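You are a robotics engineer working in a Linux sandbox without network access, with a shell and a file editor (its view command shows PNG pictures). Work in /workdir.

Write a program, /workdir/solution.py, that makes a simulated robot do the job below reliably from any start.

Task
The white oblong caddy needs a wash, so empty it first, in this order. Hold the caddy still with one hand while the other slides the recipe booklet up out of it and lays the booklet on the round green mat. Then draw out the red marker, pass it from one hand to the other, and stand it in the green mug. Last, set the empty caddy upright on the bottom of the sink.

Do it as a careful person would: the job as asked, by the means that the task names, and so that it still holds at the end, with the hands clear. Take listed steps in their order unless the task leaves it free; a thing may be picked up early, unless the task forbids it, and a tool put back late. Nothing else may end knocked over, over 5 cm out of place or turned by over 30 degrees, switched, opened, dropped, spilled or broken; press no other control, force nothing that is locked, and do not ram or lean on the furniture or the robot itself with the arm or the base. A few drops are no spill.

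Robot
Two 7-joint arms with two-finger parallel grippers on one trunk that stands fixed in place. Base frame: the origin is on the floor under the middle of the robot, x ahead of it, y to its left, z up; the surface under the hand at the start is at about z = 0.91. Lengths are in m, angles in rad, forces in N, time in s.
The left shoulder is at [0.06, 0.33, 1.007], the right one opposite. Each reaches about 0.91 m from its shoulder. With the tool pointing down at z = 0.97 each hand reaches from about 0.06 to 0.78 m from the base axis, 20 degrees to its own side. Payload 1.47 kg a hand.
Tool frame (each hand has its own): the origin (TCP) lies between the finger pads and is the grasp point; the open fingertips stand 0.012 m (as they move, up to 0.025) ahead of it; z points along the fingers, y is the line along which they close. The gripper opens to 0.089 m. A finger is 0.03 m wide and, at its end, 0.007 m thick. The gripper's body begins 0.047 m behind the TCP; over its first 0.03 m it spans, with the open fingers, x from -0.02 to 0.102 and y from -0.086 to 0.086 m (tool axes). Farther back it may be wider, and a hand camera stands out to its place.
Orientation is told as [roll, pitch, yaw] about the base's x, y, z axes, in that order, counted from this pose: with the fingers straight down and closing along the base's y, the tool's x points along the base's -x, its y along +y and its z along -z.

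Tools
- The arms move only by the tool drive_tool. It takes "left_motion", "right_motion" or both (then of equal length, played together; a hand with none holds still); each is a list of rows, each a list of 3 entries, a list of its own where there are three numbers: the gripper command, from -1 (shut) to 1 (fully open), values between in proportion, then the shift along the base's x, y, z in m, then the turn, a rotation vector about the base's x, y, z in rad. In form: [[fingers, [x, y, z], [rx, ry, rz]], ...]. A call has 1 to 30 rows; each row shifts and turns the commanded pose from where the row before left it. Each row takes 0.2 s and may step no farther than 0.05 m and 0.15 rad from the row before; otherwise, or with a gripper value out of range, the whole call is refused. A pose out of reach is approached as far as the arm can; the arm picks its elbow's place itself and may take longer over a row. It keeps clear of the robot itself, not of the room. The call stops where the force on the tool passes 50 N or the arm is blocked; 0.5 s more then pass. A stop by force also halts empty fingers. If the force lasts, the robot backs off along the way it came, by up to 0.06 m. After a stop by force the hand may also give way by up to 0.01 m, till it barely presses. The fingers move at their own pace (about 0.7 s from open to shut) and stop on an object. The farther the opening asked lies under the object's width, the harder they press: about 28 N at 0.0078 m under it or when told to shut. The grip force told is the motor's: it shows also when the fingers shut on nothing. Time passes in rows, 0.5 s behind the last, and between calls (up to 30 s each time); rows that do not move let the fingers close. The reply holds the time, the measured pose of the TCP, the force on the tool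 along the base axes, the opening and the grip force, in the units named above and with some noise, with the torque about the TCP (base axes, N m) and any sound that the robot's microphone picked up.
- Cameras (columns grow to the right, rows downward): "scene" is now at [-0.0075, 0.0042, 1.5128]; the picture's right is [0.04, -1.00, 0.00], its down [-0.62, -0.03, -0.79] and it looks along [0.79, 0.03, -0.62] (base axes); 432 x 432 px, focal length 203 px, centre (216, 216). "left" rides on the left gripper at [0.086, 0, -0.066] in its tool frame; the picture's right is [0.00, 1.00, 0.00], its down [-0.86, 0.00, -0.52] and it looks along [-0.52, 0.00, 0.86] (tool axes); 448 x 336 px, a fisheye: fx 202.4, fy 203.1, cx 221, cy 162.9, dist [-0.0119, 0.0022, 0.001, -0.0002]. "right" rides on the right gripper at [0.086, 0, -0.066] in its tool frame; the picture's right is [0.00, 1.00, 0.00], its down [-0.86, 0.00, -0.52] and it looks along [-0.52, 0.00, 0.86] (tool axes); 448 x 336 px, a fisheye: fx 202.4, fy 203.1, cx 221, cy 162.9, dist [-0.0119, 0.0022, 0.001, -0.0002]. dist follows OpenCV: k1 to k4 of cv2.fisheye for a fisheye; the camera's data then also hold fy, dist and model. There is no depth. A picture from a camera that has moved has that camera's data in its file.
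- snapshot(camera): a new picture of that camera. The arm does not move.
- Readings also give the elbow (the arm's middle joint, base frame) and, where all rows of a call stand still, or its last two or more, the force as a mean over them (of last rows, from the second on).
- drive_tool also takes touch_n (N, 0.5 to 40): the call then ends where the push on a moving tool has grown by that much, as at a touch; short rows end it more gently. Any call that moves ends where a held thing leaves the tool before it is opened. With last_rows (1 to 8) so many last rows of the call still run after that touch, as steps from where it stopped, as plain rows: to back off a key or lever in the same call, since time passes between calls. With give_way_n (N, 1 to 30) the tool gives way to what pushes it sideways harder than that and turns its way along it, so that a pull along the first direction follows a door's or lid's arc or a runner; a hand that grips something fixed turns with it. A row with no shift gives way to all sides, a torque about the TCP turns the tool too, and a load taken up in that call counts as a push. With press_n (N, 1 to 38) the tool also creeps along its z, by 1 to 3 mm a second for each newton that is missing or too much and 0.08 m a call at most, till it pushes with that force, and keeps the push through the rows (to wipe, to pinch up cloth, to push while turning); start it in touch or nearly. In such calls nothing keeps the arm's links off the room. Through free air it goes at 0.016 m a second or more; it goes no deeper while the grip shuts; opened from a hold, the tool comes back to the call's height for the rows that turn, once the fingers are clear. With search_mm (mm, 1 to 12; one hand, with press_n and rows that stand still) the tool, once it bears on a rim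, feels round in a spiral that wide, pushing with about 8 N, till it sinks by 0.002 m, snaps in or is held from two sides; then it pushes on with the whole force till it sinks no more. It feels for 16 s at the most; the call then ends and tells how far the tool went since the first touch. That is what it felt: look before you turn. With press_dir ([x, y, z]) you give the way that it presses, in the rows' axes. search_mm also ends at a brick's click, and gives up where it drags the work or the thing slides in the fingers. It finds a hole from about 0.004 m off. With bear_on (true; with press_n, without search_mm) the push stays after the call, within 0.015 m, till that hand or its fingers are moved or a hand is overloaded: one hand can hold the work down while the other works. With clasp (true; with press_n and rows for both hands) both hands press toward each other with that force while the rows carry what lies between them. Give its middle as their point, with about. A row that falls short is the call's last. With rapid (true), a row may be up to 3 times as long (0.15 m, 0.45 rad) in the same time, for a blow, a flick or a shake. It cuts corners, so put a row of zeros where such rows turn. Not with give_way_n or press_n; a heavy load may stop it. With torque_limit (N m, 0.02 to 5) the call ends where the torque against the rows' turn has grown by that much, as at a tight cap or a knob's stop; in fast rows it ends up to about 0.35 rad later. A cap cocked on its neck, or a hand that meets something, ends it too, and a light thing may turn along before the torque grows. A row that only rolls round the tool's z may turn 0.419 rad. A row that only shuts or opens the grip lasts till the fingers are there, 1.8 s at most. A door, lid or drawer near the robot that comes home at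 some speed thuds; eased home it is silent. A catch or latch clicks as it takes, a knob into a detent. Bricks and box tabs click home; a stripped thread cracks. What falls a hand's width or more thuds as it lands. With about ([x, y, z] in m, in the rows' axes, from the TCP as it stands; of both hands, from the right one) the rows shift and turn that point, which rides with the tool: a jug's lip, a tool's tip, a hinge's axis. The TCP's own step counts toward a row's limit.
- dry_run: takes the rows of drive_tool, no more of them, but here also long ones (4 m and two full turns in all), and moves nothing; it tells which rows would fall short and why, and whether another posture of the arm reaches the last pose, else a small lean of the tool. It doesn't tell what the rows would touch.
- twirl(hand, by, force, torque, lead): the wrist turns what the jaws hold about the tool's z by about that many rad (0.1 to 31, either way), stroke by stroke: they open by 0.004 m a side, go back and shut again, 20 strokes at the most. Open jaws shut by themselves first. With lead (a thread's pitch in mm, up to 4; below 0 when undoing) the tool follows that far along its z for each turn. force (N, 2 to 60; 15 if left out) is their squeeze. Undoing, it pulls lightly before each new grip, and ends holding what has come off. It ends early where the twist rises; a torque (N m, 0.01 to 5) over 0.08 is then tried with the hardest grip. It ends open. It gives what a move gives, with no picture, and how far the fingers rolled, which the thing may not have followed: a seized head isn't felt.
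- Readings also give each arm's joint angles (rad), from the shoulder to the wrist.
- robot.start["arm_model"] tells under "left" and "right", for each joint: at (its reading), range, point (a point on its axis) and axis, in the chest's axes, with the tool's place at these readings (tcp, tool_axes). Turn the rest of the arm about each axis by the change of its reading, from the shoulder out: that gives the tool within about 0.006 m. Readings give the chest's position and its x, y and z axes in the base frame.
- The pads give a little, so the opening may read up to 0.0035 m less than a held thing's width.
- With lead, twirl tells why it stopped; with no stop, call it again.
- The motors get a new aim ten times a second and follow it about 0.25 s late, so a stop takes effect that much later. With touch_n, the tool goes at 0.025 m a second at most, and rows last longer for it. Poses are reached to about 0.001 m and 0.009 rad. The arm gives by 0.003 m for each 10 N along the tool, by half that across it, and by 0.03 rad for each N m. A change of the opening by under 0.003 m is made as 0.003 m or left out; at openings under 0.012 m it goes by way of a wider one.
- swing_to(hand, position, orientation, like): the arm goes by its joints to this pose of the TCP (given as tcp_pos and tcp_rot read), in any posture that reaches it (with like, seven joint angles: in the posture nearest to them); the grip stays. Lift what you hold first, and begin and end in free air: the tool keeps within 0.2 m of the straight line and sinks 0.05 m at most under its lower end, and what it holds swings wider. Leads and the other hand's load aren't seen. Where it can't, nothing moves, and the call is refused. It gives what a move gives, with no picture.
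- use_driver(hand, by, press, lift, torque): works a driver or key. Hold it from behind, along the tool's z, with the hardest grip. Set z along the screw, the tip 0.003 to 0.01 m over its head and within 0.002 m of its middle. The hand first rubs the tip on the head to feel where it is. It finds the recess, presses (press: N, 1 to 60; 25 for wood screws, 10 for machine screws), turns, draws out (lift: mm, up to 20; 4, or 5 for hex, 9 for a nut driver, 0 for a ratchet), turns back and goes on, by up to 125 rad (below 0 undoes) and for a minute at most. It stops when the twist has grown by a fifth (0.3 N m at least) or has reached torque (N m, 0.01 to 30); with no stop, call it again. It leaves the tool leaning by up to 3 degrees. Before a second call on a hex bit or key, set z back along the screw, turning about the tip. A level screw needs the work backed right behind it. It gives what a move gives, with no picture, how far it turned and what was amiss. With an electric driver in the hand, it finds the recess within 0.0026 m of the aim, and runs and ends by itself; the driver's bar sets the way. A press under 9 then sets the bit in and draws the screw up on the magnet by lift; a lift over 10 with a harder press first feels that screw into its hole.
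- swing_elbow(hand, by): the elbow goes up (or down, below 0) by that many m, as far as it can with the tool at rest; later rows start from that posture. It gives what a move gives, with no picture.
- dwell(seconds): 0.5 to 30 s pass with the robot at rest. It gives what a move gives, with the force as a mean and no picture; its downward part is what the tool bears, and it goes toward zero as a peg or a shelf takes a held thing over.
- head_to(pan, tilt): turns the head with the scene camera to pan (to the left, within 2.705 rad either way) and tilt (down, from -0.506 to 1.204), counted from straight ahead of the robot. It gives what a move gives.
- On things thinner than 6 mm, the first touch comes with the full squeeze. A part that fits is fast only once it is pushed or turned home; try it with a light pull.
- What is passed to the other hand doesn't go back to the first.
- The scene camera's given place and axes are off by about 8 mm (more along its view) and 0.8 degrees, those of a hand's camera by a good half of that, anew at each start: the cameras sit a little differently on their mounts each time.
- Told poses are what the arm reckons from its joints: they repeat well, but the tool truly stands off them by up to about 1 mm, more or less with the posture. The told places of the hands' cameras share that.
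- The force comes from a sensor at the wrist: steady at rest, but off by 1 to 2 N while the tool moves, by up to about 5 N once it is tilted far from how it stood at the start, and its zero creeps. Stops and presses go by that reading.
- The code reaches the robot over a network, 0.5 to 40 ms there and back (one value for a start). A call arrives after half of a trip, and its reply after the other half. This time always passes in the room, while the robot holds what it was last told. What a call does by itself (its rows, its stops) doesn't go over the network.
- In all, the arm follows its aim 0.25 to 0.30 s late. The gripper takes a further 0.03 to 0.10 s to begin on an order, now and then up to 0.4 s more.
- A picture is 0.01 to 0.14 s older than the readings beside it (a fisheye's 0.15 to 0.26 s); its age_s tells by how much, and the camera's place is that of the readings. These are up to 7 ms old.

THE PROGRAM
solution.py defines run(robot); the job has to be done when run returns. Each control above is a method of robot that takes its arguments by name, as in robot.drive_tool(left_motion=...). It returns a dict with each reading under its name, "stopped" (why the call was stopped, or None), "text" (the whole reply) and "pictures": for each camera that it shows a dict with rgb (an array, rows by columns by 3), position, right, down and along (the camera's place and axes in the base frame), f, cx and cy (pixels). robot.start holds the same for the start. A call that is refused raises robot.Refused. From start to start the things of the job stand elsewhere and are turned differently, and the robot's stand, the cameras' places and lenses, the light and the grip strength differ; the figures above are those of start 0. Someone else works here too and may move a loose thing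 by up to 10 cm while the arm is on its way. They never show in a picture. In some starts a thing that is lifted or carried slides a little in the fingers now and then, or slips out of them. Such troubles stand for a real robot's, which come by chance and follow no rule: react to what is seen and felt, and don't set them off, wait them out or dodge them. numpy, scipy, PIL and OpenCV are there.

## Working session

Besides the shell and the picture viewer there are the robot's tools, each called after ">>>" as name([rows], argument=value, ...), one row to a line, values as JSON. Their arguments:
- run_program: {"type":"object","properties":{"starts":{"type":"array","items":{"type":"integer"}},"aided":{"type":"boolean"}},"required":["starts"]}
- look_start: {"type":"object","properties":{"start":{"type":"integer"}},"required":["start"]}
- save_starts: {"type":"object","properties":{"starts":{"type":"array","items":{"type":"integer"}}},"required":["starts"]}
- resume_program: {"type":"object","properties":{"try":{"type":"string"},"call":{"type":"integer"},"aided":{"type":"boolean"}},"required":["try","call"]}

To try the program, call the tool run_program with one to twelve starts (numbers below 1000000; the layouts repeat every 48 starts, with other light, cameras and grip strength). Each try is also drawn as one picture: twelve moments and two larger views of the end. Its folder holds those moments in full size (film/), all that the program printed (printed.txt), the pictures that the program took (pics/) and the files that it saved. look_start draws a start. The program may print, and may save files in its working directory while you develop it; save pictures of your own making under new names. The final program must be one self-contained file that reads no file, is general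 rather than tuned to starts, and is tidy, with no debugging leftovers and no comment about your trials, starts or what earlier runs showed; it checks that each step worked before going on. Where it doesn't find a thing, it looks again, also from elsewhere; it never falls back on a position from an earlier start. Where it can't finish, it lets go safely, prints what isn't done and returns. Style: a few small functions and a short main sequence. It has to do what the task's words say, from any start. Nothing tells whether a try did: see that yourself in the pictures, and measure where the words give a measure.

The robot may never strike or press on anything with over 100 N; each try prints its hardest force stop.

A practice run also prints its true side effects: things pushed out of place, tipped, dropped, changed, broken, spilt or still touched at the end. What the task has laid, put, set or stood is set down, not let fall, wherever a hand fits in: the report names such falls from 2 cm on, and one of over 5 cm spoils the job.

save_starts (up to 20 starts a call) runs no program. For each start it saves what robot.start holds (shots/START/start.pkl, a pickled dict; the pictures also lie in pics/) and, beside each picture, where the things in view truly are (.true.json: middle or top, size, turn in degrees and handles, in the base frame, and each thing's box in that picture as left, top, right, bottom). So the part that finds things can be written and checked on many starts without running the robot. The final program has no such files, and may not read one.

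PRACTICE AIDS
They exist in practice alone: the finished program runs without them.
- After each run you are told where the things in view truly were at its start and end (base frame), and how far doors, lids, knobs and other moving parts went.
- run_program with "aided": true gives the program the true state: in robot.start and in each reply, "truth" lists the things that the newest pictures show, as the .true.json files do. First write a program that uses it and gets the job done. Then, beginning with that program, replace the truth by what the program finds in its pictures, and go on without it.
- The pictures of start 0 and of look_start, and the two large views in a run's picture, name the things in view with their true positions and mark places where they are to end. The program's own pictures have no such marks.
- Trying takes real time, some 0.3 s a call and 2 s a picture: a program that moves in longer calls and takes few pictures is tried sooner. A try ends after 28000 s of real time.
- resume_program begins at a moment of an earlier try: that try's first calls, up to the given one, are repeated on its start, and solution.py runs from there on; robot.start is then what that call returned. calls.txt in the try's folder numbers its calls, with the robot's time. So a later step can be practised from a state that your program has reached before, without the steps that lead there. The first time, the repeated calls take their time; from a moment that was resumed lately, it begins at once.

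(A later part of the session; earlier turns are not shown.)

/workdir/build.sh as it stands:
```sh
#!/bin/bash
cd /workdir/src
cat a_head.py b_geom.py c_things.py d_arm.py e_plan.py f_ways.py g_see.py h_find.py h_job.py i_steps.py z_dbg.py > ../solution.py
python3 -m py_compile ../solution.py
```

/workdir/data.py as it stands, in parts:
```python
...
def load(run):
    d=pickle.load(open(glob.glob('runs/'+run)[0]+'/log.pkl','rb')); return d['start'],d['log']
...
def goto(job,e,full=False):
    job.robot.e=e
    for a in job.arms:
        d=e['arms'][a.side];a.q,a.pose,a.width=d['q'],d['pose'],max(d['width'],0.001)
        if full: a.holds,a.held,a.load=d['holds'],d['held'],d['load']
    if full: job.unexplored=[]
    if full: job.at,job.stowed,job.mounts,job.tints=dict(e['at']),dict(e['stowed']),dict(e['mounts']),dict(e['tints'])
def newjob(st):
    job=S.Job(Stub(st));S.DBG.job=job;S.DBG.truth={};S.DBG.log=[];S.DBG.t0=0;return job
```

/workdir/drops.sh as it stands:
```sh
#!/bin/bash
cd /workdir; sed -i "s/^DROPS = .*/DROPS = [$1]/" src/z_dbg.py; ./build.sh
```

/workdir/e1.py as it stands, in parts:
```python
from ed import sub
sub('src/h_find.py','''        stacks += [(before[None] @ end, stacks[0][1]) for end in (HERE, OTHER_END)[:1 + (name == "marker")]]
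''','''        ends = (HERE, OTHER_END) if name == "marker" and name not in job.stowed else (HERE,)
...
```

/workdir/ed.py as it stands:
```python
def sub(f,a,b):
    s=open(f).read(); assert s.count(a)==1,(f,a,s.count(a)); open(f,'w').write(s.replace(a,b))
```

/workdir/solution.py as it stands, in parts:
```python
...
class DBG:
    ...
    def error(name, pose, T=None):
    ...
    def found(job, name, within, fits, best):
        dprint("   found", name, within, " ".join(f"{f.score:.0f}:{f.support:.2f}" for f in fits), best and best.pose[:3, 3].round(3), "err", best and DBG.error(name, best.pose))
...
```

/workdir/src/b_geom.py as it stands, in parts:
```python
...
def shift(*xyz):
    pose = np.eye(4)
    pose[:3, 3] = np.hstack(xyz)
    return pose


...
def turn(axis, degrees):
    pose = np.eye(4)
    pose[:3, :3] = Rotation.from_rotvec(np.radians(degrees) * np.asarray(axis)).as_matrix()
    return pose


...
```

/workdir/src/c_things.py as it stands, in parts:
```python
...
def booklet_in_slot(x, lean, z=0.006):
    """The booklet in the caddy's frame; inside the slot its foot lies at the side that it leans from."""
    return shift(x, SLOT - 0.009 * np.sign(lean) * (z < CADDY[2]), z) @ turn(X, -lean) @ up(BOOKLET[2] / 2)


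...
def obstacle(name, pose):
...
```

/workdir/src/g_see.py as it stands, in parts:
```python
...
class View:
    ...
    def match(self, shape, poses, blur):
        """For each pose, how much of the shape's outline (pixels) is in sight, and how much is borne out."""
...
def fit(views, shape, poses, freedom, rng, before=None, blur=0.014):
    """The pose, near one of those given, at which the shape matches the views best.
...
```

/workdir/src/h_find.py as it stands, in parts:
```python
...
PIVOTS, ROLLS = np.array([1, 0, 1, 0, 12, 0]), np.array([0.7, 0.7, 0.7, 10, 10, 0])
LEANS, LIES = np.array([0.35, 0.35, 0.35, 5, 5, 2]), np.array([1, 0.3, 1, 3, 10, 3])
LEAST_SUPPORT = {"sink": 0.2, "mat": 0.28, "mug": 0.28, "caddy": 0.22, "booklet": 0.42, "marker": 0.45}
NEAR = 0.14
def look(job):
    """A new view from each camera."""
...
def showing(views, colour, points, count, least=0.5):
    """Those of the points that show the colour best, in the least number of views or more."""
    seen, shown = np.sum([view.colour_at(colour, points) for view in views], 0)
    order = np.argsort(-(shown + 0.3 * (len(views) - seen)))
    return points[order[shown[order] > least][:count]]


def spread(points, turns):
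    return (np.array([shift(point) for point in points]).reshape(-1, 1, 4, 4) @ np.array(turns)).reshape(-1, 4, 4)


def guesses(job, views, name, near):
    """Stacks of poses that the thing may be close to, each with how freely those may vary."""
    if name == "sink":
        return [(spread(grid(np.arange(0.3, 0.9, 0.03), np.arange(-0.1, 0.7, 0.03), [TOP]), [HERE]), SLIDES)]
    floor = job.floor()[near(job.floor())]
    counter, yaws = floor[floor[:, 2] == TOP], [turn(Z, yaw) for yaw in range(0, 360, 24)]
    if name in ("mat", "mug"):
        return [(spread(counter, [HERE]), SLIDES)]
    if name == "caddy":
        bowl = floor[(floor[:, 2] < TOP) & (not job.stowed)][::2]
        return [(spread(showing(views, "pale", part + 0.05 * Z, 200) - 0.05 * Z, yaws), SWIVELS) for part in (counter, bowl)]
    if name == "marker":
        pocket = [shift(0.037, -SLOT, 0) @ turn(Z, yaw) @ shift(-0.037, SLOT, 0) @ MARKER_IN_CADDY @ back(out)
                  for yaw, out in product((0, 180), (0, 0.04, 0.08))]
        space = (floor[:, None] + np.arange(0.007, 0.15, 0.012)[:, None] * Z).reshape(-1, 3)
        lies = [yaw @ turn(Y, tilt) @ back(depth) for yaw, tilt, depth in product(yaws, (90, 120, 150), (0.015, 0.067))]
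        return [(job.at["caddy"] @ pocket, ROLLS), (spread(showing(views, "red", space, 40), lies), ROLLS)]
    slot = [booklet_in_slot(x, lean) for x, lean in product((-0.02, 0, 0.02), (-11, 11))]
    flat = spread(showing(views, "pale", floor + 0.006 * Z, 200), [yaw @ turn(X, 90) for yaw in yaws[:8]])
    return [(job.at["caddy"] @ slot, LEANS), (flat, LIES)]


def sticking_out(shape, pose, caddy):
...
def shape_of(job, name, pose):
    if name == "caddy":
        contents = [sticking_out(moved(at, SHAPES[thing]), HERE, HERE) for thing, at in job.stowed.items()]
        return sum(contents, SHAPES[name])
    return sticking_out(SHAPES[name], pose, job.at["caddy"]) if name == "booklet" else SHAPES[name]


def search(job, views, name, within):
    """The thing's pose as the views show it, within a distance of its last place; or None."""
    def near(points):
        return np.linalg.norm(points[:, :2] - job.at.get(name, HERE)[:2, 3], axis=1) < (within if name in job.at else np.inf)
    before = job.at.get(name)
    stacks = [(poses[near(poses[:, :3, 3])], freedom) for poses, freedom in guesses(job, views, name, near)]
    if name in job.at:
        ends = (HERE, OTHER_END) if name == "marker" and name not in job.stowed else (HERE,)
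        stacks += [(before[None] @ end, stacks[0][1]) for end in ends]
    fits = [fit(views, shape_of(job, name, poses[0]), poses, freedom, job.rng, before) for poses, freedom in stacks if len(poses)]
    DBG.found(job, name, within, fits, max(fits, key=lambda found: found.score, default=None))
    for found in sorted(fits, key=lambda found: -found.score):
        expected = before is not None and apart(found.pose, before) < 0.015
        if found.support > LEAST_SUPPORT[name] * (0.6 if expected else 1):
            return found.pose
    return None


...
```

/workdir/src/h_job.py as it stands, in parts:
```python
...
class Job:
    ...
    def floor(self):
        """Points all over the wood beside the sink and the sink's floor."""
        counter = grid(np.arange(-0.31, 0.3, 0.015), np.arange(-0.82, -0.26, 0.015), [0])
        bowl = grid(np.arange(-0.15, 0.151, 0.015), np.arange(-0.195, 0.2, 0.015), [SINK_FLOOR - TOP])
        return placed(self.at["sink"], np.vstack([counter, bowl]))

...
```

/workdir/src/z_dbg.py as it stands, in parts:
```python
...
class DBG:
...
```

```bash
cd /workdir && cat src/i_steps.py src/z_dbg.py
```

```text
# ---------------------------------------------------------------- gripping and letting go

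def grasp_legs(grips, opening, obstacles, stand_off=0.065):
    return [Leg(grips @ back(stand_off), opening, NO_LOAD, obstacles), Leg(grips, opening, NO_LOAD, obstacles)]


def best_cost(arm, legs, bias=0):
    return rank(arm, legs, bias)[1][:1].min(initial=np.inf)


def look_again(job, name):
    """Bring up to date what is known, above all of the thing named."""
    views = look(job)
    notice_changes(job, views, name)
    if name in job.at:
        locate(job, name, views)


def reach_for(job, arm, name, ways, outlook=None):
    """Go to the first pose of one of ways() and look again; give that way's poses once they still hold."""
    for _ in range(5):
        way = job.travel(arm, *ways(), outlook)
        look_again(job, name)
        legs = ways()[0]
        DBG.note("reach", name, round(apart(legs[0].poses[way], arm.pose), 4), rehearse(arm, arm.q[None], legs, np.array([way]))[0])
        if apart(legs[0].poses[way], arm.pose) < 0.02 and rehearse(arm, arm.q[None], legs, np.array([way]))[0] < np.inf:
            arm.engaged = True
            job.drive(arm, legs[0].poses[way])
            return [leg.poses[way] for leg in legs[1:]]
    raise Trouble(f"the {name} does not stay in one place")


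def close_on(job, arm, name, grip):
    """Feel the way to the grip, shut the fingers and check that the thing is between them."""
    if job.drive(arm, grip, touch_n=6):
        if apart(arm.pose, grip) > 0.006:
            raise Trouble(f"the {arm.side} hand met something on its way to the {name}")
        job.drive(arm, arm.pose @ back(0.004))
    job.fingers(arm, 0)
    if abs(arm.width - WIDTHS[name]) > 0.004:
        raise Trouble(f"the {arm.side} hand missed the {name}")


def pick(job, arm, name, ways):
    """Grip the thing in one of the ways and take it to that way's last pose."""
    grip, free = reach_for(job, arm, name, ways)
    close_on(job, arm, name, grip)
    job.take(arm, name)
    job.drive(arm, free, pace=0.4)
    arm.engaged = False


def set_down(job, arm, name, standing):
    """Lower the held thing till it stands on the thing named, which must be where it was seen."""
    touched = (job.drive(arm, up(0.02) @ standing, touch_n=5, pace=0.5)
               or job.drive(arm, up(-0.025) @ standing, touch_n=3, pace=0.1))
    if not touched or arm.pose[2, 3] > standing[2, 3] + 0.04:
        raise Trouble(f"the {arm.holds} did not come to stand where the {name} should be")
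    DBG.note("short of floor", round(arm.pose[2, 3] - standing[2, 3], 4))
    before = job.at[name]
    notice_changes(job, look(job))
    if apart(job.at[name], before) > 0.02:
        raise Trouble(f"the {name} has moved")


def let_go(job, arm, opening):
    job.leave(arm)
    job.fingers(arm, opening)


def withdraw(job, arm):
    """Take the hand out from among things: up with what it holds, else open and back."""
    if arm.engaged and arm.holds:
        job.drive(arm, up(0.1) @ arm.pose, pace=0.4)
    elif arm.engaged:
        job.fingers(arm, arm.opening or min(arm.width + 0.025, OPEN))
        job.drive(arm, arm.pose @ back(0.07), pace=0.4)
    arm.engaged = False


def stand_back(job, *arms):
    for arm in arms:
        withdraw(job, arm)
        park(job, arm)


# ---------------------------------------------------------------- the caddy

def grip_caddy_end(job, arm, grips, bias, outlook):
    def ways():
        above = [block(job.at["booklet"] @ up(0.06), BOOKLET + [0, 0, 0.12])] if "booklet" in job.stowed else []
        return grasp_legs(job.at["caddy"] @ grips, OPEN, job.obstacles(arm) + above), bias
    close_on(job, arm, "caddy", reach_for(job, arm, "caddy", ways, outlook)[0])
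    job.note("caddy", arm.pose @ arm.clamped("caddy", job.at["caddy"]))


def best_slide(job, arm, q, grip):
    """The cost and the tool's last pose of the best slide of the caddy toward the robot."""
    spots, around = counter_spots(job.at["sink"], job.at["caddy"]), job.obstacles(arm, "caddy", *job.stowed)
    moves = spots @ inv(job.at["caddy"])
    load = np.vstack([load_of(name, inv(grip) @ job.at[name]) for name in ("caddy", *job.stowed)])
    legs = [Leg(np.tile(up(0.004) @ grip, (len(spots), 1, 1)), CADDY[1], load, around),
            Leg(up(0.004) @ moves @ grip, CADDY[1], load, around), Leg(moves @ grip @ back(0.07), OPEN, NO_LOAD, around)]
    cost = rehearse(arm, np.tile(q, (len(spots), 1)), legs, np.arange(len(spots)))[0]
    cost += 40 * np.hypot(spots[:, 0, 3] - 0.45, spots[:, 1, 3] + 0.03) - spots[:, :2, 0] @ [-1.2, 1.6]
    return cost.min(), moves[cost.argmin()] @ grip


def bring_closer(job):
    """Slide the caddy to where both arms reach it well."""
    for arm in job.arms:
        with suppress(OutOfReach):
            grip_caddy_end(job, arm, DRAGS, 20 * abs(DRAGS[:, 0, 1]),
                           lambda way, q: best_slide(job, arm, q[-1], job.at["caddy"] @ DRAGS[way])[0])
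            cost, goal = best_slide(job, arm, arm.q, arm.pose)
            DBG.note("slide", arm.side, cost)
            if cost < np.inf:
                job.take(arm, "caddy")
                job.drive(arm, up(0.004) @ arm.pose, up(0.004) @ goal, goal, pace=0.4)
                let_go(job, arm, OPEN)
            return regroup(job)


def hold_caddy(job):
    """Hold the caddy with the left hand, in a way that leaves the booklet to the right one."""
    legs, bias = booklet_ways(job, job.obstacles(None, "booklet"))
    ways, _, postures = rank(job.right, legs, bias)
    picks = np.arange(len(ways))[::len(ways) // 80 + 1]

    def booklet_cost(_, left_postures):
        left = [balls(job.left.spheres(left_postures[-1], CADDY[1]))]
        beside = [leg._replace(obstacles=leg.obstacles + left) for leg in legs]
        return (rehearse(job.right, postures[picks, 0], beside, ways[picks])[0] + bias[ways[picks]]).min(initial=np.inf)
    grip_caddy_end(job, job.left, HOLDS, 0, booklet_cost)


def lift_caddy(job):
    def ways():
        grips = job.at["caddy"] @ CARRIES
        lift = Leg(up(0.045) @ grips, CADDY[1], NO_LOAD, job.obstacles(arm, "caddy"))
        return grasp_legs(grips, OPEN, job.obstacles(arm)) + [lift], 2 * abs(CARRIES[:, 0, 2])
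    arm = job.left
    pick(job, arm, "caddy", ways)


def caddy_to_sink(job):
    arm = job.left
    if not arm.holds:
        lift_caddy(job)
    standing, around = sink_spots(job.at["sink"]) @ inv(arm.held), job.obstacles(arm)
    way = job.travel(arm, [Leg(up(0.22) @ standing, CADDY[1], arm.load, around), Leg(up(0.04) @ standing, CADDY[1], arm.load, around),
                           Leg(standing, 0.08, NO_LOAD, around), Leg(up(0.21) @ standing, 0.08, NO_LOAD, around)])
    arm.engaged = True
    set_down(job, arm, "sink", standing[way])
    let_go(job, arm, 0.08)
    job.drive(arm, up(0.21) @ standing[way], pace=0.6)
    arm.engaged = False
    locate(job, "caddy")
    park(job, arm)
    if job.at["caddy"][2, 3] > SINK_FLOOR + 0.02:
        raise Trouble("the caddy does not stand in the sink")


# ---------------------------------------------------------------- the booklet

def booklet_ways(job, obstacles):
    """Ways to grip the booklet and slide it out; the slot lets it lean toward the arm meanwhile."""
    caddy, place = job.at["caddy"], job.stowed["booklet"]
    axis = place[:3, 2] * np.sign(place[2, 2])
    grips = turn(Y, np.degrees(np.arcsin(axis[0]))) @ BOOKLET_GRIPS
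    leans, x, z = grid((9, 3), (5, -15, -35)), place[0, 3], max(place[2, 3] - BOOKLET[2] / 2, 0.006)
    firsts = np.concatenate([caddy @ booklet_in_slot(x, np.copysign(lean, axis[1]), z) @ grips for lean, _ in leans])
    lasts = np.concatenate([caddy @ booklet_in_slot(x, lean, 0.148) @ grips for _, lean in leans])
    off_centre = abs(np.cross(BOOKLET_GRIPS[:, :3, 3], BOOKLET_GRIPS[:, :3, 2])[:, 1])
    bias = np.add.outer(([9, 5] - leans) @ [0.1, 0.02], 8 * off_centre).ravel()
    standing = obstacles + [obstacle("booklet", job.at["booklet"])]
    return grasp_legs(firsts, 0.08, standing) + [Leg(lasts, BOOKLET[1], NO_LOAD, obstacles)], bias


def lay_booklet(job):
    """Stand the booklet's far edge on the mat and let its near edge down on the lower finger."""
    arm, gap = job.right, 0.042
    reach = placed(arm.held, grid(*np.outer(BOOKLET / 2, (-1, 1))))[:, 2].max()

    def ways():
        standing = lay_ways(job.at["mat"], arm.held, reach)
        low, around = np.array([let_down(pose, reach, reach + 0.016, gap) for pose in standing]), job.obstacles(arm)
        out = low.copy()
        out[:, :2, 3] -= 0.06 * low[:, :2, 2]
        margin = counter_margin(job.at["sink"], placed(standing, [[0, 0, reach]])[:, 0])
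        return [Leg(up(0.06) @ standing, BOOKLET[1], arm.load, around),
                Leg(up(0.015) @ standing, BOOKLET[1], load_of("booklet", arm.held), around),
                Leg(low, gap, NO_LOAD, around), Leg(out, gap, NO_LOAD, around),
                Leg(up(0.06) @ out, gap, NO_LOAD, around)], 500 * np.maximum(0.05 - margin, 0)
    set_down(job, arm, "mat", up(-0.015) @ reach_for(job, arm, "mat", ways)[0])
    standing = arm.pose
    felt = (standing[2, 3] - TOP - MAT_HEIGHT / 2) / -standing[2, 2]
    swing = [let_down(standing, felt, max(felt, reach + 0.016), gap, share) for share in np.linspace(0, 1, 6)]
    let_go(job, arm, gap)
    job.note("booklet", aimed(standing[:3, 2] * [1, 1, 0], Z, job.at["mat"][:3, 3] + 0.009 * Z))
    job.drive(arm, *swing, pace=0.3)
    job.drive(arm, shift(-0.06 * standing[:2, 2], 0) @ arm.pose, pace=0.15)
    job.drive(arm, up(0.06) @ arm.pose)
    arm.engaged = False


def booklet_to_mat(job):
    if "booklet" in job.stowed:
        hold_caddy(job)
        pick(job, job.right, "booklet", lambda: booklet_ways(job, job.obstacles(job.right, "booklet")))
    if job.right.holds:
        lay_booklet(job)
    stand_back(job, job.right, job.left)
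    look_again(job, "booklet")
    off = job.at["booklet"][:3, 3] - job.at["mat"][:3, 3]
    DBG.note("booklet off", off.round(3))
    if np.hypot(*off[:2]) > 0.05 or off[2] > 0.025:
        raise Trouble("the booklet does not lie on the mat")


# ---------------------------------------------------------------- the marker

def marker_ways(job, arm):
    """Ways to draw the marker out of what it stands in, or to lift it, best by its cap, from where it lies."""
    axis, at = job.at["marker"][:3, 2], job.at["marker"][:3, 3]
    marker = aimed(axis, np.cross(Z, axis + 1e-6 * X), at)
    if abs(axis[2]) > 0.3:
        marker = marker if axis[2] < 0 else marker @ OTHER_END
        grips, pull = marker @ CAP_GRIPS, shift(0.11 * Z - 0.03 * marker[:3, 2])
    else:
        grips, pull = marker @ np.resize(CROSS_GRIPS, CAP_GRIPS.shape), up(0.05)
        grips[:, 2, 3] = np.maximum(grips[:, 2, 3], (TOP if at[2] > TOP - 0.05 else SINK_FLOOR) + 0.0275)
    out = Leg(pull @ grips, 0.015, NO_LOAD, job.obstacles(arm, "marker"))
    return grasp_legs(grips, 0.045, job.obstacles(arm), 0.05) + [out], 200 * np.linalg.norm(grips[:, :3, 3] - at, axis=1)


def mug_legs(job, held, load, obstacles):
    standing, tilted = mug_ways(job.at["mug"], held), mug_ways(job.at["mug"], held, 15)
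    return [Leg(up(0.1) @ standing @ back(0.075), 0.014, load, obstacles), Leg(up(0.13) @ tilted, 0.014, load, obstacles),
            Leg(up(0.004) @ standing, 0.014, NO_LOAD, obstacles), Leg(standing @ back(0.004), 0.022, NO_LOAD, obstacles),
            Leg(standing @ back(0.07), 0.022, NO_LOAD, obstacles)]


def pass_marker(job):
    """Offer the marker over the counter, and take it in a grip that suits the mug."""
    giver, taker = job.arms
    kinds = np.array([on_marker(0, depth, lean, 0.011) for depth, lean in product(np.arange(0.04, 0.057, 0.004), (-45, -58))])
    prices = [best_cost(taker, mug_legs(job, inv(kind), NO_LOAD, job.obstacles(None))) for kind in kinds]
    takes = np.concatenate([turn(Z, about) @ kinds for about in range(0, 360, 30)])

    def ways(marker, giving):
        around, grips = job.obstacles(None) + [balls(giving)], marker @ takes
        legs = grasp_legs(grips, 0.04, around + [obstacle("marker", marker)]) + [Leg(grips, 0.014, NO_LOAD, around)]
        return legs, np.tile(prices, 12)
    near = max(job.at["sink"][0, 3] - 0.2, 0.4)
    places = (near, 0, 1.11), (near + 0.08, -0.05, 1.11), (near + 0.03, -0.02, 1.17)
    offers = spread(places, [turn(X, tilt) @ turn(Z, yaw) @ turn(Y, 180) @ inv(giver.held)
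                             for tilt, yaw in product((-20, 0, 20), range(0, 360, 30))])
    around = job.obstacles(giver)
    job.travel(giver, [Leg(offers, 0.014, giver.load, around), Leg(offers @ back(0.07), 0.04, NO_LOAD, around)], 0,
               lambda way, q: best_cost(taker, *ways(offers[way] @ giver.held, giver.spheres(q[0]))))
    giver.engaged = True
    close_on(job, taker, "marker", reach_for(job, taker, "marker", lambda: ways(giver.pose @ giver.held, giver.spheres()))[0])
    job.leave(giver)
    job.take(taker, "marker")
    job.passed = True
    stand_back(job, giver)


def stand_marker(job):
    arm = job.right
    above, low, *_ = reach_for(job, arm, "mug", lambda: (mug_legs(job, arm.held, arm.load, job.obstacles(arm)), 0))
    job.drive(arm, above)
    set_down(job, arm, "mug", up(-0.004) @ low)
    let_go(job, arm, 0.022)
    stand_back(job, arm)


def marker_to_mug(job):
    if "marker" in job.at:
        arm = job.right if job.passed else job.left
        pick(job, arm, "marker", lambda: marker_ways(job, arm))
    if not job.passed:
        pass_marker(job)
    stand_marker(job)
    over_mug = placed(job.at["mug"], grid(*[np.linspace(-0.045, 0.045, 10)] * 2, [MUG_HEIGHT + 0.015]))
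    views = look(job)
    DBG.note("red over mug", np.sum([view.colour_at("red", over_mug) for view in views], 0)[1].max())
    if not len(showing(views, "red", over_mug, 1, 0.7)):
        raise Trouble("the marker does not stand in the mug")


# ---------------------------------------------------------------- the job

def regroup(job):
    """Bring the hands back into free air and see where everything is by now."""
    for arm in sorted(job.arms, key=lambda arm: bool(arm.holds)):
        with suppress(Trouble):
            stand_back(job, arm)
    views = look(job)
    for arm in job.arms:
        if arm.holds == "marker":
            measure_in_hand(job, arm, views)
    for name in ("caddy", "mat", "mug", "booklet", "marker"):
        if name in job.at:
            with suppress(Trouble):
                locate(job, name, views)


def persist(job, step):
    """Try a step till it has worked, each time from how things then are."""
    for tries_left in range(5, -1, -1):
        try:
            return step(job)
        except (Trouble, job.robot.Refused) as trouble:
            if not tries_left:
                raise
            print("Trying again:", trouble)
            DBG.note("TROUBLE", trouble)
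            regroup(job)
            if isinstance(trouble, OutOfReach) and not any(arm.holds for arm in job.arms):
                with suppress(Trouble):
                    bring_closer(job)


def put_aside(job, arm):
    """Set what the hand holds down on a free part of the counter, as flat as it will lie."""
    withdraw(job, arm)
    points = job.floor()[counter_margin(job.at["sink"], job.floor()) > 0.09][::23]
    tilts = [HERE] if arm.holds == "caddy" else [turn(axis, angle) for axis, angle in product((X, Y), range(0, 360, 45))]
    poses = spread(points, [turn(Z, yaw) @ tilt @ inv(arm.held) for yaw, tilt in product(range(0, 360, 90), tilts)])
    load = load_of(arm.holds, arm.held)
    heights = placed(poses, load[:, :3])[..., 2]
    poses[:, 2, 3] += TOP + 0.015 - heights.min(1)
    legs = [Leg(up(lift) @ poses, arm.width, load, job.obstacles(arm)) for lift in (0.05, 0)]
    way = job.travel(arm, legs, 100 * np.ptp(heights, axis=1))
    arm.engaged = True
    job.drive(arm, up(-0.03) @ poses[way], touch_n=3)
    let_go(job, arm, min(arm.width + 0.02, OPEN))


def run(robot):
    job = Job(robot)
    DBG.begin(job)
    to_do = {"find the things": survey, "lay the booklet on the mat": booklet_to_mat,
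             "stand the marker in the mug": marker_to_mug, "set the caddy in the sink": caddy_to_sink}
    try:
        for task, step in list(to_do.items()):
            persist(job, step)
            del to_do[task]
    except (Trouble, robot.Refused) as trouble:
        for arm in job.arms:
            with suppress(Trouble, robot.Refused):
                if arm.holds:
                    put_aside(job, arm)
                stand_back(job, arm)
        print(f"Not done, since {trouble}:", ", ".join(to_do))


import pickle, time, traceback
def dprint(*a):
    if DBG.console: print(*a)
    else:
        with open('dbg.txt','a') as f: print(*a,file=f)
class DBG:
    console = False
    log = []; truth = {}; t = 0; last = None; fresh = {}; pics = {}; shown = {}
    def begin(job):
        DBG.t0 = time.time(); DBG.job = job
        DBG.keep(job.robot.start)
    def keep(reply):
        new = {t["name"] + ("_goal" if "top" in t else ""): t for t in reply.get("truth") or []}
        job = DBG.job
        for k, t in new.items():
            f = "top" if "top" in t else "centre"
            if k in DBG.truth and np.linalg.norm(np.subtract(t[f], DBG.truth[k][f])) > 0.004 and k[:4] in ("whit", "mug_", "gree") and not (k[:4] == "whit" and "caddy" not in job.at):
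                dprint("   MOVED", k, DBG.truth[k][f], DBG.truth[k].get("yaw"), "->", t[f], t.get("yaw"))
        DBG.truth.update(new)
        return new
    def sent(job, arm, reply, n, stops):
        DBG.t = reply["time"]; DBG.last = reply; DBG.keep(reply)
        dprint(f"{reply['time']:6.1f} {arm.side[0]} n={n} {stops or ''} p={reply[arm.side+'_tcp_pos']} w={arm.width} F={reply[arm.side+'_wrist_force']} q={np.round(arm.q,1).tolist()}",
              ("STOP " + reply["stopped"][:90]) if reply["stopped"] else "", reply.get("heard", ""))
    def note(*a): dprint("   #", *a)
    def pic(job, c, r):
        if c == "scene": DBG.fresh = {}; DBG.pics = {}
        DBG.pics[c] = r["pictures"][c]; DBG.fresh.update(DBG.keep(r))
        if r.get("heard"): dprint("   heard", r["heard"])
        if c == "right":
            tag = "/".join(f.name for f in traceback.extract_stack()[:-2] if f.name not in ("run", "persist", "<module>", "real_run", "_run_module_as_main", "_run_code", "reach_for", "look_again"))[-60:]
            DBG.log.append(dict(tag=tag, t=DBG.t, pics=DBG.pics, truth=dict(DBG.truth), fresh=DBG.fresh, at=dict(job.at), stowed=dict(job.stowed), mounts=dict(job.mounts), tints=dict(job.tints),
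                            arms={a.side: dict(q=a.q, pose=a.pose, width=a.width, holds=a.holds, held=a.held, load=a.load) for a in job.arms}))
            dprint("   look", len(DBG.log) - 1, tag)
        return r
    def error(name, pose, T=None):
        T = DBG.fresh if T is None else T
        try:
            if name == "caddy":
                c = T["white recipe caddy"]; d = step_between(shift(c["centre"][:2], c["centre"][2] - 0.047) @ turn(Z, c["yaw"]), pose)
                return np.round(np.r_[d[:3] * 1000, (np.degrees(d[5]) + 90) % 180 - 90])
            if name in ("mat", "sink") or name == "mug" and "mug_goal" in T:
                return np.round(1000 * (pose[:2, 3] - T[dict(mat="green trivet_goal", sink="sink bowl inside_goal", mug="mug_goal")[name]]["top"][:2]))
            if name == "mug":
                m = T["mug"]; a = np.radians(m["yaw"]); return np.round(1000 * (pose[:2, 3] - np.array(m["centre"][:2]) + 0.018 * np.array([np.cos(a), np.sin(a)])))
            if name == "booklet":
                b = T["recipe booklet"]; return np.round(np.r_[1000 * (pose[:3, 3] - b["centre"]), np.degrees(np.arccos(abs(pose[2, 2]))) - b["tilt"]])
            if name == "marker":
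                cap, body = np.array(T["marker cap"]["centre"]), np.array(T["red marker"]["centre"]); a = (body - cap) / np.linalg.norm(body - cap)
                if pose[:3, 2] @ a < 0: pose = pose @ OTHER_END
                return np.round(np.r_[1000 * (pose[:3, 3] - cap + 0.0245 * a), np.degrees(np.arccos(min(1, pose[:3, 2] @ a)))])
        except KeyError: return None
    def found(job, name, within, fits, best):
        dprint("   found", name, within, " ".join(f"{f.score:.0f}:{f.support:.2f}" for f in fits), best and best.pose[:3, 3].round(3), "err", best and DBG.error(name, best.pose))
    def end(job):
        dprint("real", time.time() - DBG.t0, "cpu", time.process_time())
        pickle.dump(dict(start=job.robot.start, log=DBG.log), open("log.pkl", "wb"))
DROPS = []
plain_send = Job.send
def dropping_send(job, arm, steps, **stops):
    if not hasattr(job, "drops"):
        rng = np.random.default_rng(int(job.robot.start["pictures"]["scene"]["rgb"].sum()))
        job.drops = {(n, s): int(rng.integers(a, b)) for n, s, a, b in DROPS}; dprint("   # drops", job.drops)
    key = arm.holds, arm.side
    if key in job.drops and not stops and len(steps) > 1 and "bring_closer" not in [f.name for f in traceback.extract_stack()]:
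        k = job.drops[key]; job.drops[key] -= len(steps)
        if k < len(steps):
            del job.drops[key]; dprint("   # DROP", key)
            rows = [[-1 if i < k else 2 * min(arm.width + 0.008, OPEN) / OPEN - 1, s[:3].tolist(), s[3:].tolist()] for i, s in enumerate(steps[:k + 2])]
            job.robot.drive_tool(**{arm.side + "_motion": rows})
            if key[0] == "caddy": job.robot.drive_tool(**{arm.side + "_motion": [[rows[-1][0], [0, 0, 0], [0, 0, 0]]]})
            return plain_send(job, arm, np.zeros((1, 6)))
    return plain_send(job, arm, steps, **stops)
Job.send = dropping_send
real_run = run
def run(robot):
    try: real_run(robot)
    except Exception: dprint(traceback.format_exc()); raise
    finally: DBG.end(DBG.job)
```

```bash
cd /workdir && cat r12.py data.py ed.py summ.py && ls runs | tr '\n' ' '
```

```text
from data import *
ims=[]
for run,i in (('014_start130',3),('014_start137',3),('013_start72',3)):
    st,L=load(run);job=newjob(st);e=L[i];goto(job,e,True);v=S.look(job)
    b=e['truth']['recipe booklet'];T=S.shift(b['centre'])@S.turn(S.Z,b['yaw'])@S.turn(S.X,-b['tilt'])
    sh=S.shape_of(job,'booklet',T)
    print(run,[np.round(x.match(sh,T[None],0.004)).ravel().tolist() for x in v], S.apart(job.at['booklet'],T))
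    for k in range(3):
        S.search(job,v,'booklet',0.14)
    for x in v:
        im=draw(x,sh,T); ims.append(np.ascontiguousarray(im[40:376]) if im.shape[0]>400 else im)
mont(ims,3,'v/a.png')
import glob,pickle,numpy as np,solution as S,sys,time
from dev import *
S.DBG.console=True
def load(run):
    d=pickle.load(open(glob.glob('runs/'+run)[0]+'/log.pkl','rb')); return d['start'],d['log']
def draw(v,shape,pose,col=(255,0,255),im=None):
    im=v.picture['rgb'].copy() if im is None else im
    loc=S.inv(v.pose)@pose;eye=S.inv(loc)[:3,3]
    for c,P in shape:
        f=[P[:,k]@eye>(P[:,0]*P[:,k]).sum(1) for k in (2,3)]
        for a,b in v.pixels(S.placed(loc,P[f[0]!=f[1],:2])): cv2.line(im,tuple(np.int32(np.clip(a,-3e3,3e3)*16)),tuple(np.int32(np.clip(b,-3e3,3e3)*16)),col,1,cv2.LINE_AA,4)
    return im
class Stub:
    class Refused(Exception): pass
    def __init__(s,start): s.start=start
    def snapshot(s,camera): return dict(pictures={camera:s.e['pics'][camera]},truth=list(s.e['fresh'].values()))
    def head_to(s,**k): pass
S.park=lambda *a:None
S.look_from_elsewhere=lambda *a:print('   ELSEWHERE')
def goto(job,e,full=False):
    job.robot.e=e
    for a in job.arms:
        d=e['arms'][a.side];a.q,a.pose,a.width=d['q'],d['pose'],max(d['width'],0.001)
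        if full: a.holds,a.held,a.load=d['holds'],d['held'],d['load']
    if full: job.unexplored=[]
    if full: job.at,job.stowed,job.mounts,job.tints=dict(e['at']),dict(e['stowed']),dict(e['mounts']),dict(e['tints'])
def newjob(st):
    job=S.Job(Stub(st));S.DBG.job=job;S.DBG.truth={};S.DBG.log=[];S.DBG.t0=0;return job
def sub(f,a,b):
    s=open(f).read(); assert s.count(a)==1,(f,a,s.count(a)); open(f,'w').write(s.replace(a,b))
import sys,glob,re,numpy as np
for d in sorted(sum((glob.glob('runs/'+a+'*') for a in sys.argv[1:]),[]),key=lambda s:(s[:8],int(s.split('start')[1]))):
    out=[];plans=[];sh=[];last='';prev='';lk=''
    for l in open(d+'/dbg.txt'):
        w=l.split()
        if not w: continue
        if w[0]=='look': lk=w[1]
        if w[0]=='#' and w[1]=='plan' and float(w[4])>9: plans.append(w[2][0]+str(round(float(w[4]))))
        if 'short of floor' in l: sh.append(round(float(w[-1])*1000))
        if 'TROUBLE' in l: out.append(f"L{lk} TROUBLE "+' '.join(w[2:])[:70]+'  <'+last[:120]+'>')
        if w[0]=='MOVED' and prev!='MOVED': out.append(f"L{lk} "+l.strip()[:110])
        if 'booklet off' in l: sh.append('off%.0f'%(1000*np.hypot(*[float(x) for x in re.findall(r'-?\d\.\d*',l)[:2]])))
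        if 'red over' in l: sh.append('red%.1f'%float(w[-1]))
        if w[0]=='found' and 'err [' in l:
            e=[abs(float(x)) for x in re.findall(r'-?\d+\.',l.split('err')[1])]
            if max(e)>9: out.append(f"L{lk} "+l.strip())
        if re.match(r'\d+\.\d',w[0]):
            last=l.strip();F=np.linalg.norm(eval(re.search(r'F=(\[.*?\])',l)[1]))
            if F>9 or 'thud' in l or 'click' in l: out.append(f"L{lk} "+re.sub(r'q=\[.*?\]','',l.strip())[:150])
        if w[0]=='heard' or 'Error' in l: out.append(f"L{lk} "+l.strip())
        if w[0]!='look': prev=w[0] if w[0]=='MOVED' else ''
    print(d[5:],'plans',*plans,'|',*sh)
    for o in out[:14]: print('    ',o)
002_start1 005_start0 006_start0 007_start1 008_start16 009_start12 009_start17 009_start2 009_start21 009_start26 009_start3 009_start30 009_start4 009_start5 009_start6 009_start7 009_start9 010_start2 010_start21 010_start5 010_start9 011_start0 011_start12 011_start14 011_start17 011_start20 011_start23 011_start31 011_start39 011_start4 011_start40 011_start45 011_start8 012_start55 012_start58 012_start59 012_start61 012_start63 012_start65 012_start66 012_start67 012_start70 012_start73 012_start80 012_start88 013_start49 013_start51 013_start54 013_start72 013_start74 013_start75 013_start76 013_start77 014_start120 014_start129 014_start130 014_start131 014_start132 014_start133 014_start134 014_start137 014_start138 014_start139 014_start140 014_start142 
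```

```bash
cd /workdir && python3 - <<'E'
from ed import sub
f='src/h_find.py'
sub(f,'''def guesses(job, views, name, near):
    """Stacks of poses that the thing may be close to, each with how freely those may vary."""''','''def guesses(job, views, name, near):
    """Stacks of poses that the thing may be close to, each with how freely those may vary."""''')
sub(f,'''    slot = [booklet_in_slot(x, lean) for x, lean in product((-0.02, 0, 0.02), (-11, 11))]
    flat = spread(showing(views, "pale", floor + 0.006 * Z, 200), [yaw @ turn(X, 90) for yaw in yaws[:8]])
    return [(job.at["caddy"] @ slot, LEANS), (flat, LIES)]
''','''    slot = [booklet_in_slot(x, lean) for x, lean in product((-0.02, 0, 0.02), (-11, 11))]
    clear = floor[obstacle("caddy", job.at["caddy"])(floor) > 0.05]
    flat = spread(showing(views, "pale", clear + 0.006 * Z, 200), [yaw @ turn(X, 90) for yaw in yaws[:8]])
    return [(job.at["caddy"] @ slot, LEANS), (flat, LIES)]
''')
E
./build.sh; cat > r13.py <<'E'
from data import *
import io,contextlib
S.DBG.console=False
S.DBG.found=lambda *a:None
rows=[]
for d in sorted(glob.glob('runs/01[0-4]*')):
    run=d[5:];st,L=load(run);job=newjob(st)
    for i,e in enumerate(L):
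        if 'booklet' in e['stowed'] and 'pick' in e['tag'] and 'booklet_to_mat' in e['tag']:
            goto(job,e,True);v=S.look(job)
            b=e['truth']['recipe booklet'];T=S.shift(b['centre'])@S.turn(S.Z,b['yaw'])@S.turn(S.X,-b['tilt'])
            before=job.at['booklet'];sh=S.shape_of(job,'booklet',before)
            slot=job.at['caddy']@[S.booklet_in_slot(x,l) for x in (-.02,0,.02) for l in (-11,11)]
            out=[]
            for fr in (S.LEANS,np.array([0.7,0.15,0.15,1.5,1.5,0.5])):
                fs=[S.fit(v,sh,p,fr,job.rng,before) for p in (slot,before[None])];f=max(fs,key=lambda f:f.score)
                out.append(f"{np.linalg.norm(f.pose[:3,3]-b['centre'])*1000:4.0f} {f.support:.2f}")
            m=[x.match(sh,before[None],0.004) for x in v]
            print(run,i,f"prior {np.linalg.norm(before[:3,3]-b['centre'])*1000:3.0f} |",' | '.join(out),'|',' '.join(f"{a[0]:.0f}:{c[0]/(a[0]+1):.2f}" for a,c in m))
            break
E
OMP_NUM_THREADS=1 python3 r13.py
```

```text
011_start0 6 prior   2 |    2 0.69 |    1 0.68 | 84:0.96 138:0.45 245:0.72
011_start12 3 prior   2 |    0 0.70 |    1 0.71 | 58:0.52 215:0.57 216:0.46
011_start14 3 prior   0 |    0 0.45 |    0 0.45 | 55:0.28 99:0.18 219:0.40
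011_start17 7 prior   3 |    2 0.68 |    2 0.68 | 67:0.58 185:0.45 219:0.91
011_start20 3 prior   1 |    3 0.73 |    4 0.73 | 75:1.10 169:0.56 219:0.71
011_start23 3 prior   0 |    2 0.70 |    2 0.70 | 72:0.76 178:0.86 222:0.49
011_start31 6 prior   2 |    1 0.72 |    1 0.72 | 63:1.04 167:0.79 211:0.39
011_start39 3 prior   2 |    3 0.71 |    2 0.71 | 83:0.68 172:0.69 196:0.77
011_start4 3 prior   2 |    1 0.74 |    1 0.74 | 74:0.79 79:0.27 214:0.86
011_start40 18 prior   3 |    2 0.51 |    1 0.51 | 88:0.54 68:0.48 230:0.46
011_start45 3 prior   2 |    2 0.76 |    2 0.76 | 56:0.76 150:0.62 235:0.81
011_start8 3 prior   3 |    5 0.85 |    2 0.81 | 62:0.72 175:0.79 237:0.40
012_start55 6 prior   4 |    2 0.76 |    1 0.76 | 75:0.72 155:0.37 230:0.93
012_start58 3 prior   2 |    2 0.81 |    3 0.81 | 65:0.68 244:0.51 216:0.92
012_start59 9 prior   1 |    1 0.58 |    1 0.59 | 70:0.86 149:0.66 222:0.44
012_start61 3 prior   3 |    3 0.52 |    3 0.52 | 56:0.90 106:0.24 213:0.56
012_start63 3 prior   3 |    3 0.57 |    3 0.57 | 54:0.49 109:0.16 221:0.76
012_start65 8 prior   3 |    3 0.67 |    2 0.65 | 71:0.61 272:0.46 206:0.75
012_start66 3 prior   1 |    1 0.72 |    1 0.72 | 72:0.78 148:0.68 228:0.47
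012_start67 3 prior   0 |    2 0.79 |    1 0.79 | 88:1.03 168:0.69 223:0.73
012_start70 3 prior   3 |    4 0.61 |    2 0.59 | 33:0.68 117:0.25 221:0.72
012_start73 3 prior   1 |    2 0.61 |    2 0.61 | 53:0.64 120:0.40 227:0.49
012_start80 3 prior   3 |    1 0.64 |    2 0.64 | 51:0.84 109:0.16 230:0.74
012_start88 10 prior   2 |    2 0.72 |    2 0.73 | 92:0.93 123:0.22 220:0.84
013_start49 3 prior   2 |    2 0.53 |    1 0.53 | 69:0.88 209:0.26 221:0.57
013_start51 3 prior   2 |    2 0.68 |    2 0.68 | 46:0.80 118:0.28 229:0.85
013_start54 3 prior   1 |    2 0.64 |    2 0.63 | 53:0.81 211:0.58 233:0.63
013_start72 3 prior   2 |    2 0.36 |    2 0.36 | 75:0.35 95:0.24 217:0.42
013_start74 3 prior   3 |    1 0.71 |    2 0.70 | 48:0.81 108:0.15 221:0.54
013_start75 3 prior   1 |    1 0.55 |    1 0.55 | 53:0.65 110:0.20 243:0.63
013_start76 3 prior   1 |    2 0.49 |    1 0.47 | 41:0.55 92:0.07 256:0.30
013_start77 3 prior   8 |    6 0.57 |    5 0.57 | 17:0.42 133:0.14 218:0.74
014_start120 3 prior   2 |    1 0.39 |    2 0.39 | 61:0.27 82:0.30 226:0.34
014_start129 3 prior   3 |    5 0.67 |    4 0.66 | 95:0.53 168:0.57 219:0.69
014_start130 3 prior   1 |   32 0.31 |   15 0.32 | 74:0.20 76:0.16 266:0.23
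014_start131 3 prior   1 |    1 0.63 |    2 0.63 | 54:0.88 145:0.14 240:0.90
014_start132 3 prior   3 |   12 0.44 |    3 0.52 | 23:0.90 176:0.24 258:0.53
014_start133 3 prior   4 |    2 0.57 |    2 0.56 | 38:0.34 123:0.22 256:0.66
014_start134 3 prior   1 |    2 0.76 |    1 0.76 | 82:0.82 93:0.30 249:0.50
014_start137 3 prior   1 |   21 0.39 |    4 0.42 | 12:0.12 95:0.15 219:0.43
014_start138 3 prior   1 |    2 0.77 |    2 0.76 | 79:0.87 169:0.64 257:0.43
014_start139 3 prior   3 |    2 0.58 |    3 0.59 | 72:0.81 176:0.36 282:0.44
014_start140 3 prior   4 |    7 0.59 |    7 0.58 | 91:0.70 214:0.79 239:0.30
014_start142 3 prior   3 |    3 0.45 |    3 0.44 | 33:0.32 98:0.18 236:0.61
```

```bash
cd /workdir && python3 - <<'E'
from ed import sub
f='src/h_find.py'
sub(f,'def guesses(job, views, name, near):','def guesses(job, views, name, near, wide):')
sub(f,'''    return [(job.at["caddy"] @ slot, LEANS), (flat, LIES)]
''','''    return [(job.at["caddy"] @ slot, LEANS)] + [(flat, LIES)] * (wide or name not in job.stowed)
''')
sub(f,'np.array([0.35, 0.35, 0.35, 5, 5, 2])','np.array([0.7, 0.15, 0.15, 1.5, 1.5, 0.5])')
sub(f,'guesses(job, views, name, near)]','guesses(job, views, name, near, within > NEAR)]')
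sub(f,'''        stacks += [(before[None] @ end, stacks[0][1]) for end in ends]
''','''        stacks += [(before[None] @ end, stacks[0][1]) for end in ends] + [(before[None], 0)]
''')
sub(f,'''        if found.support > LEAST_SUPPORT[name] * (0.6 if expected else 1):''','''        if found.support > LEAST_SUPPORT[name] * (1 if not expected else 0.35 if name in job.stowed else 0.6):''')
E
./build.sh; cat > r14.py <<'E'
from data import *
for run,i in (('014_start130',3),('014_start137',3),('013_start72',3),('014_start120',3)):
    st,L=load(run);job=newjob(st);e=L[i];goto(job,e,True);v=S.look(job)
    for k in range(3):
        p=S.search(job,v,'booklet',0.14); print(run, None if p is None else S.DBG.error('booklet',p))
E
OMP_NUM_THREADS=1 python3 r14.py | grep -v found; ./drops.sh '("marker", "left", 10, 34)'; grep -n '^DROPS' solution.py
```

```text
   look 0 
014_start130 [ 1.  1. -0.  0.]
014_start130 [ 1.  1. -0.  0.]
014_start130 [ 1.  1. -0.  0.]
   look 0 
014_start137 [ 5.  3. -2.  1.]
014_start137 [ 3.  2. -1.  1.]
014_start137 [4. 2. 0. 1.]
   look 0 
013_start72 [ 2.  0. -0. -0.]
013_start72 [ 2.  1. -0. -1.]
013_start72 [ 3.  1.  0. -1.]
   look 0 
014_start120 [ 2.  1. -0. -0.]
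014_start120 [ 1.  1. -0. -0.]
014_start120 [ 1.  1.  0. -0.]
1344:DROPS = [("marker", "left", 10, 34)]
```

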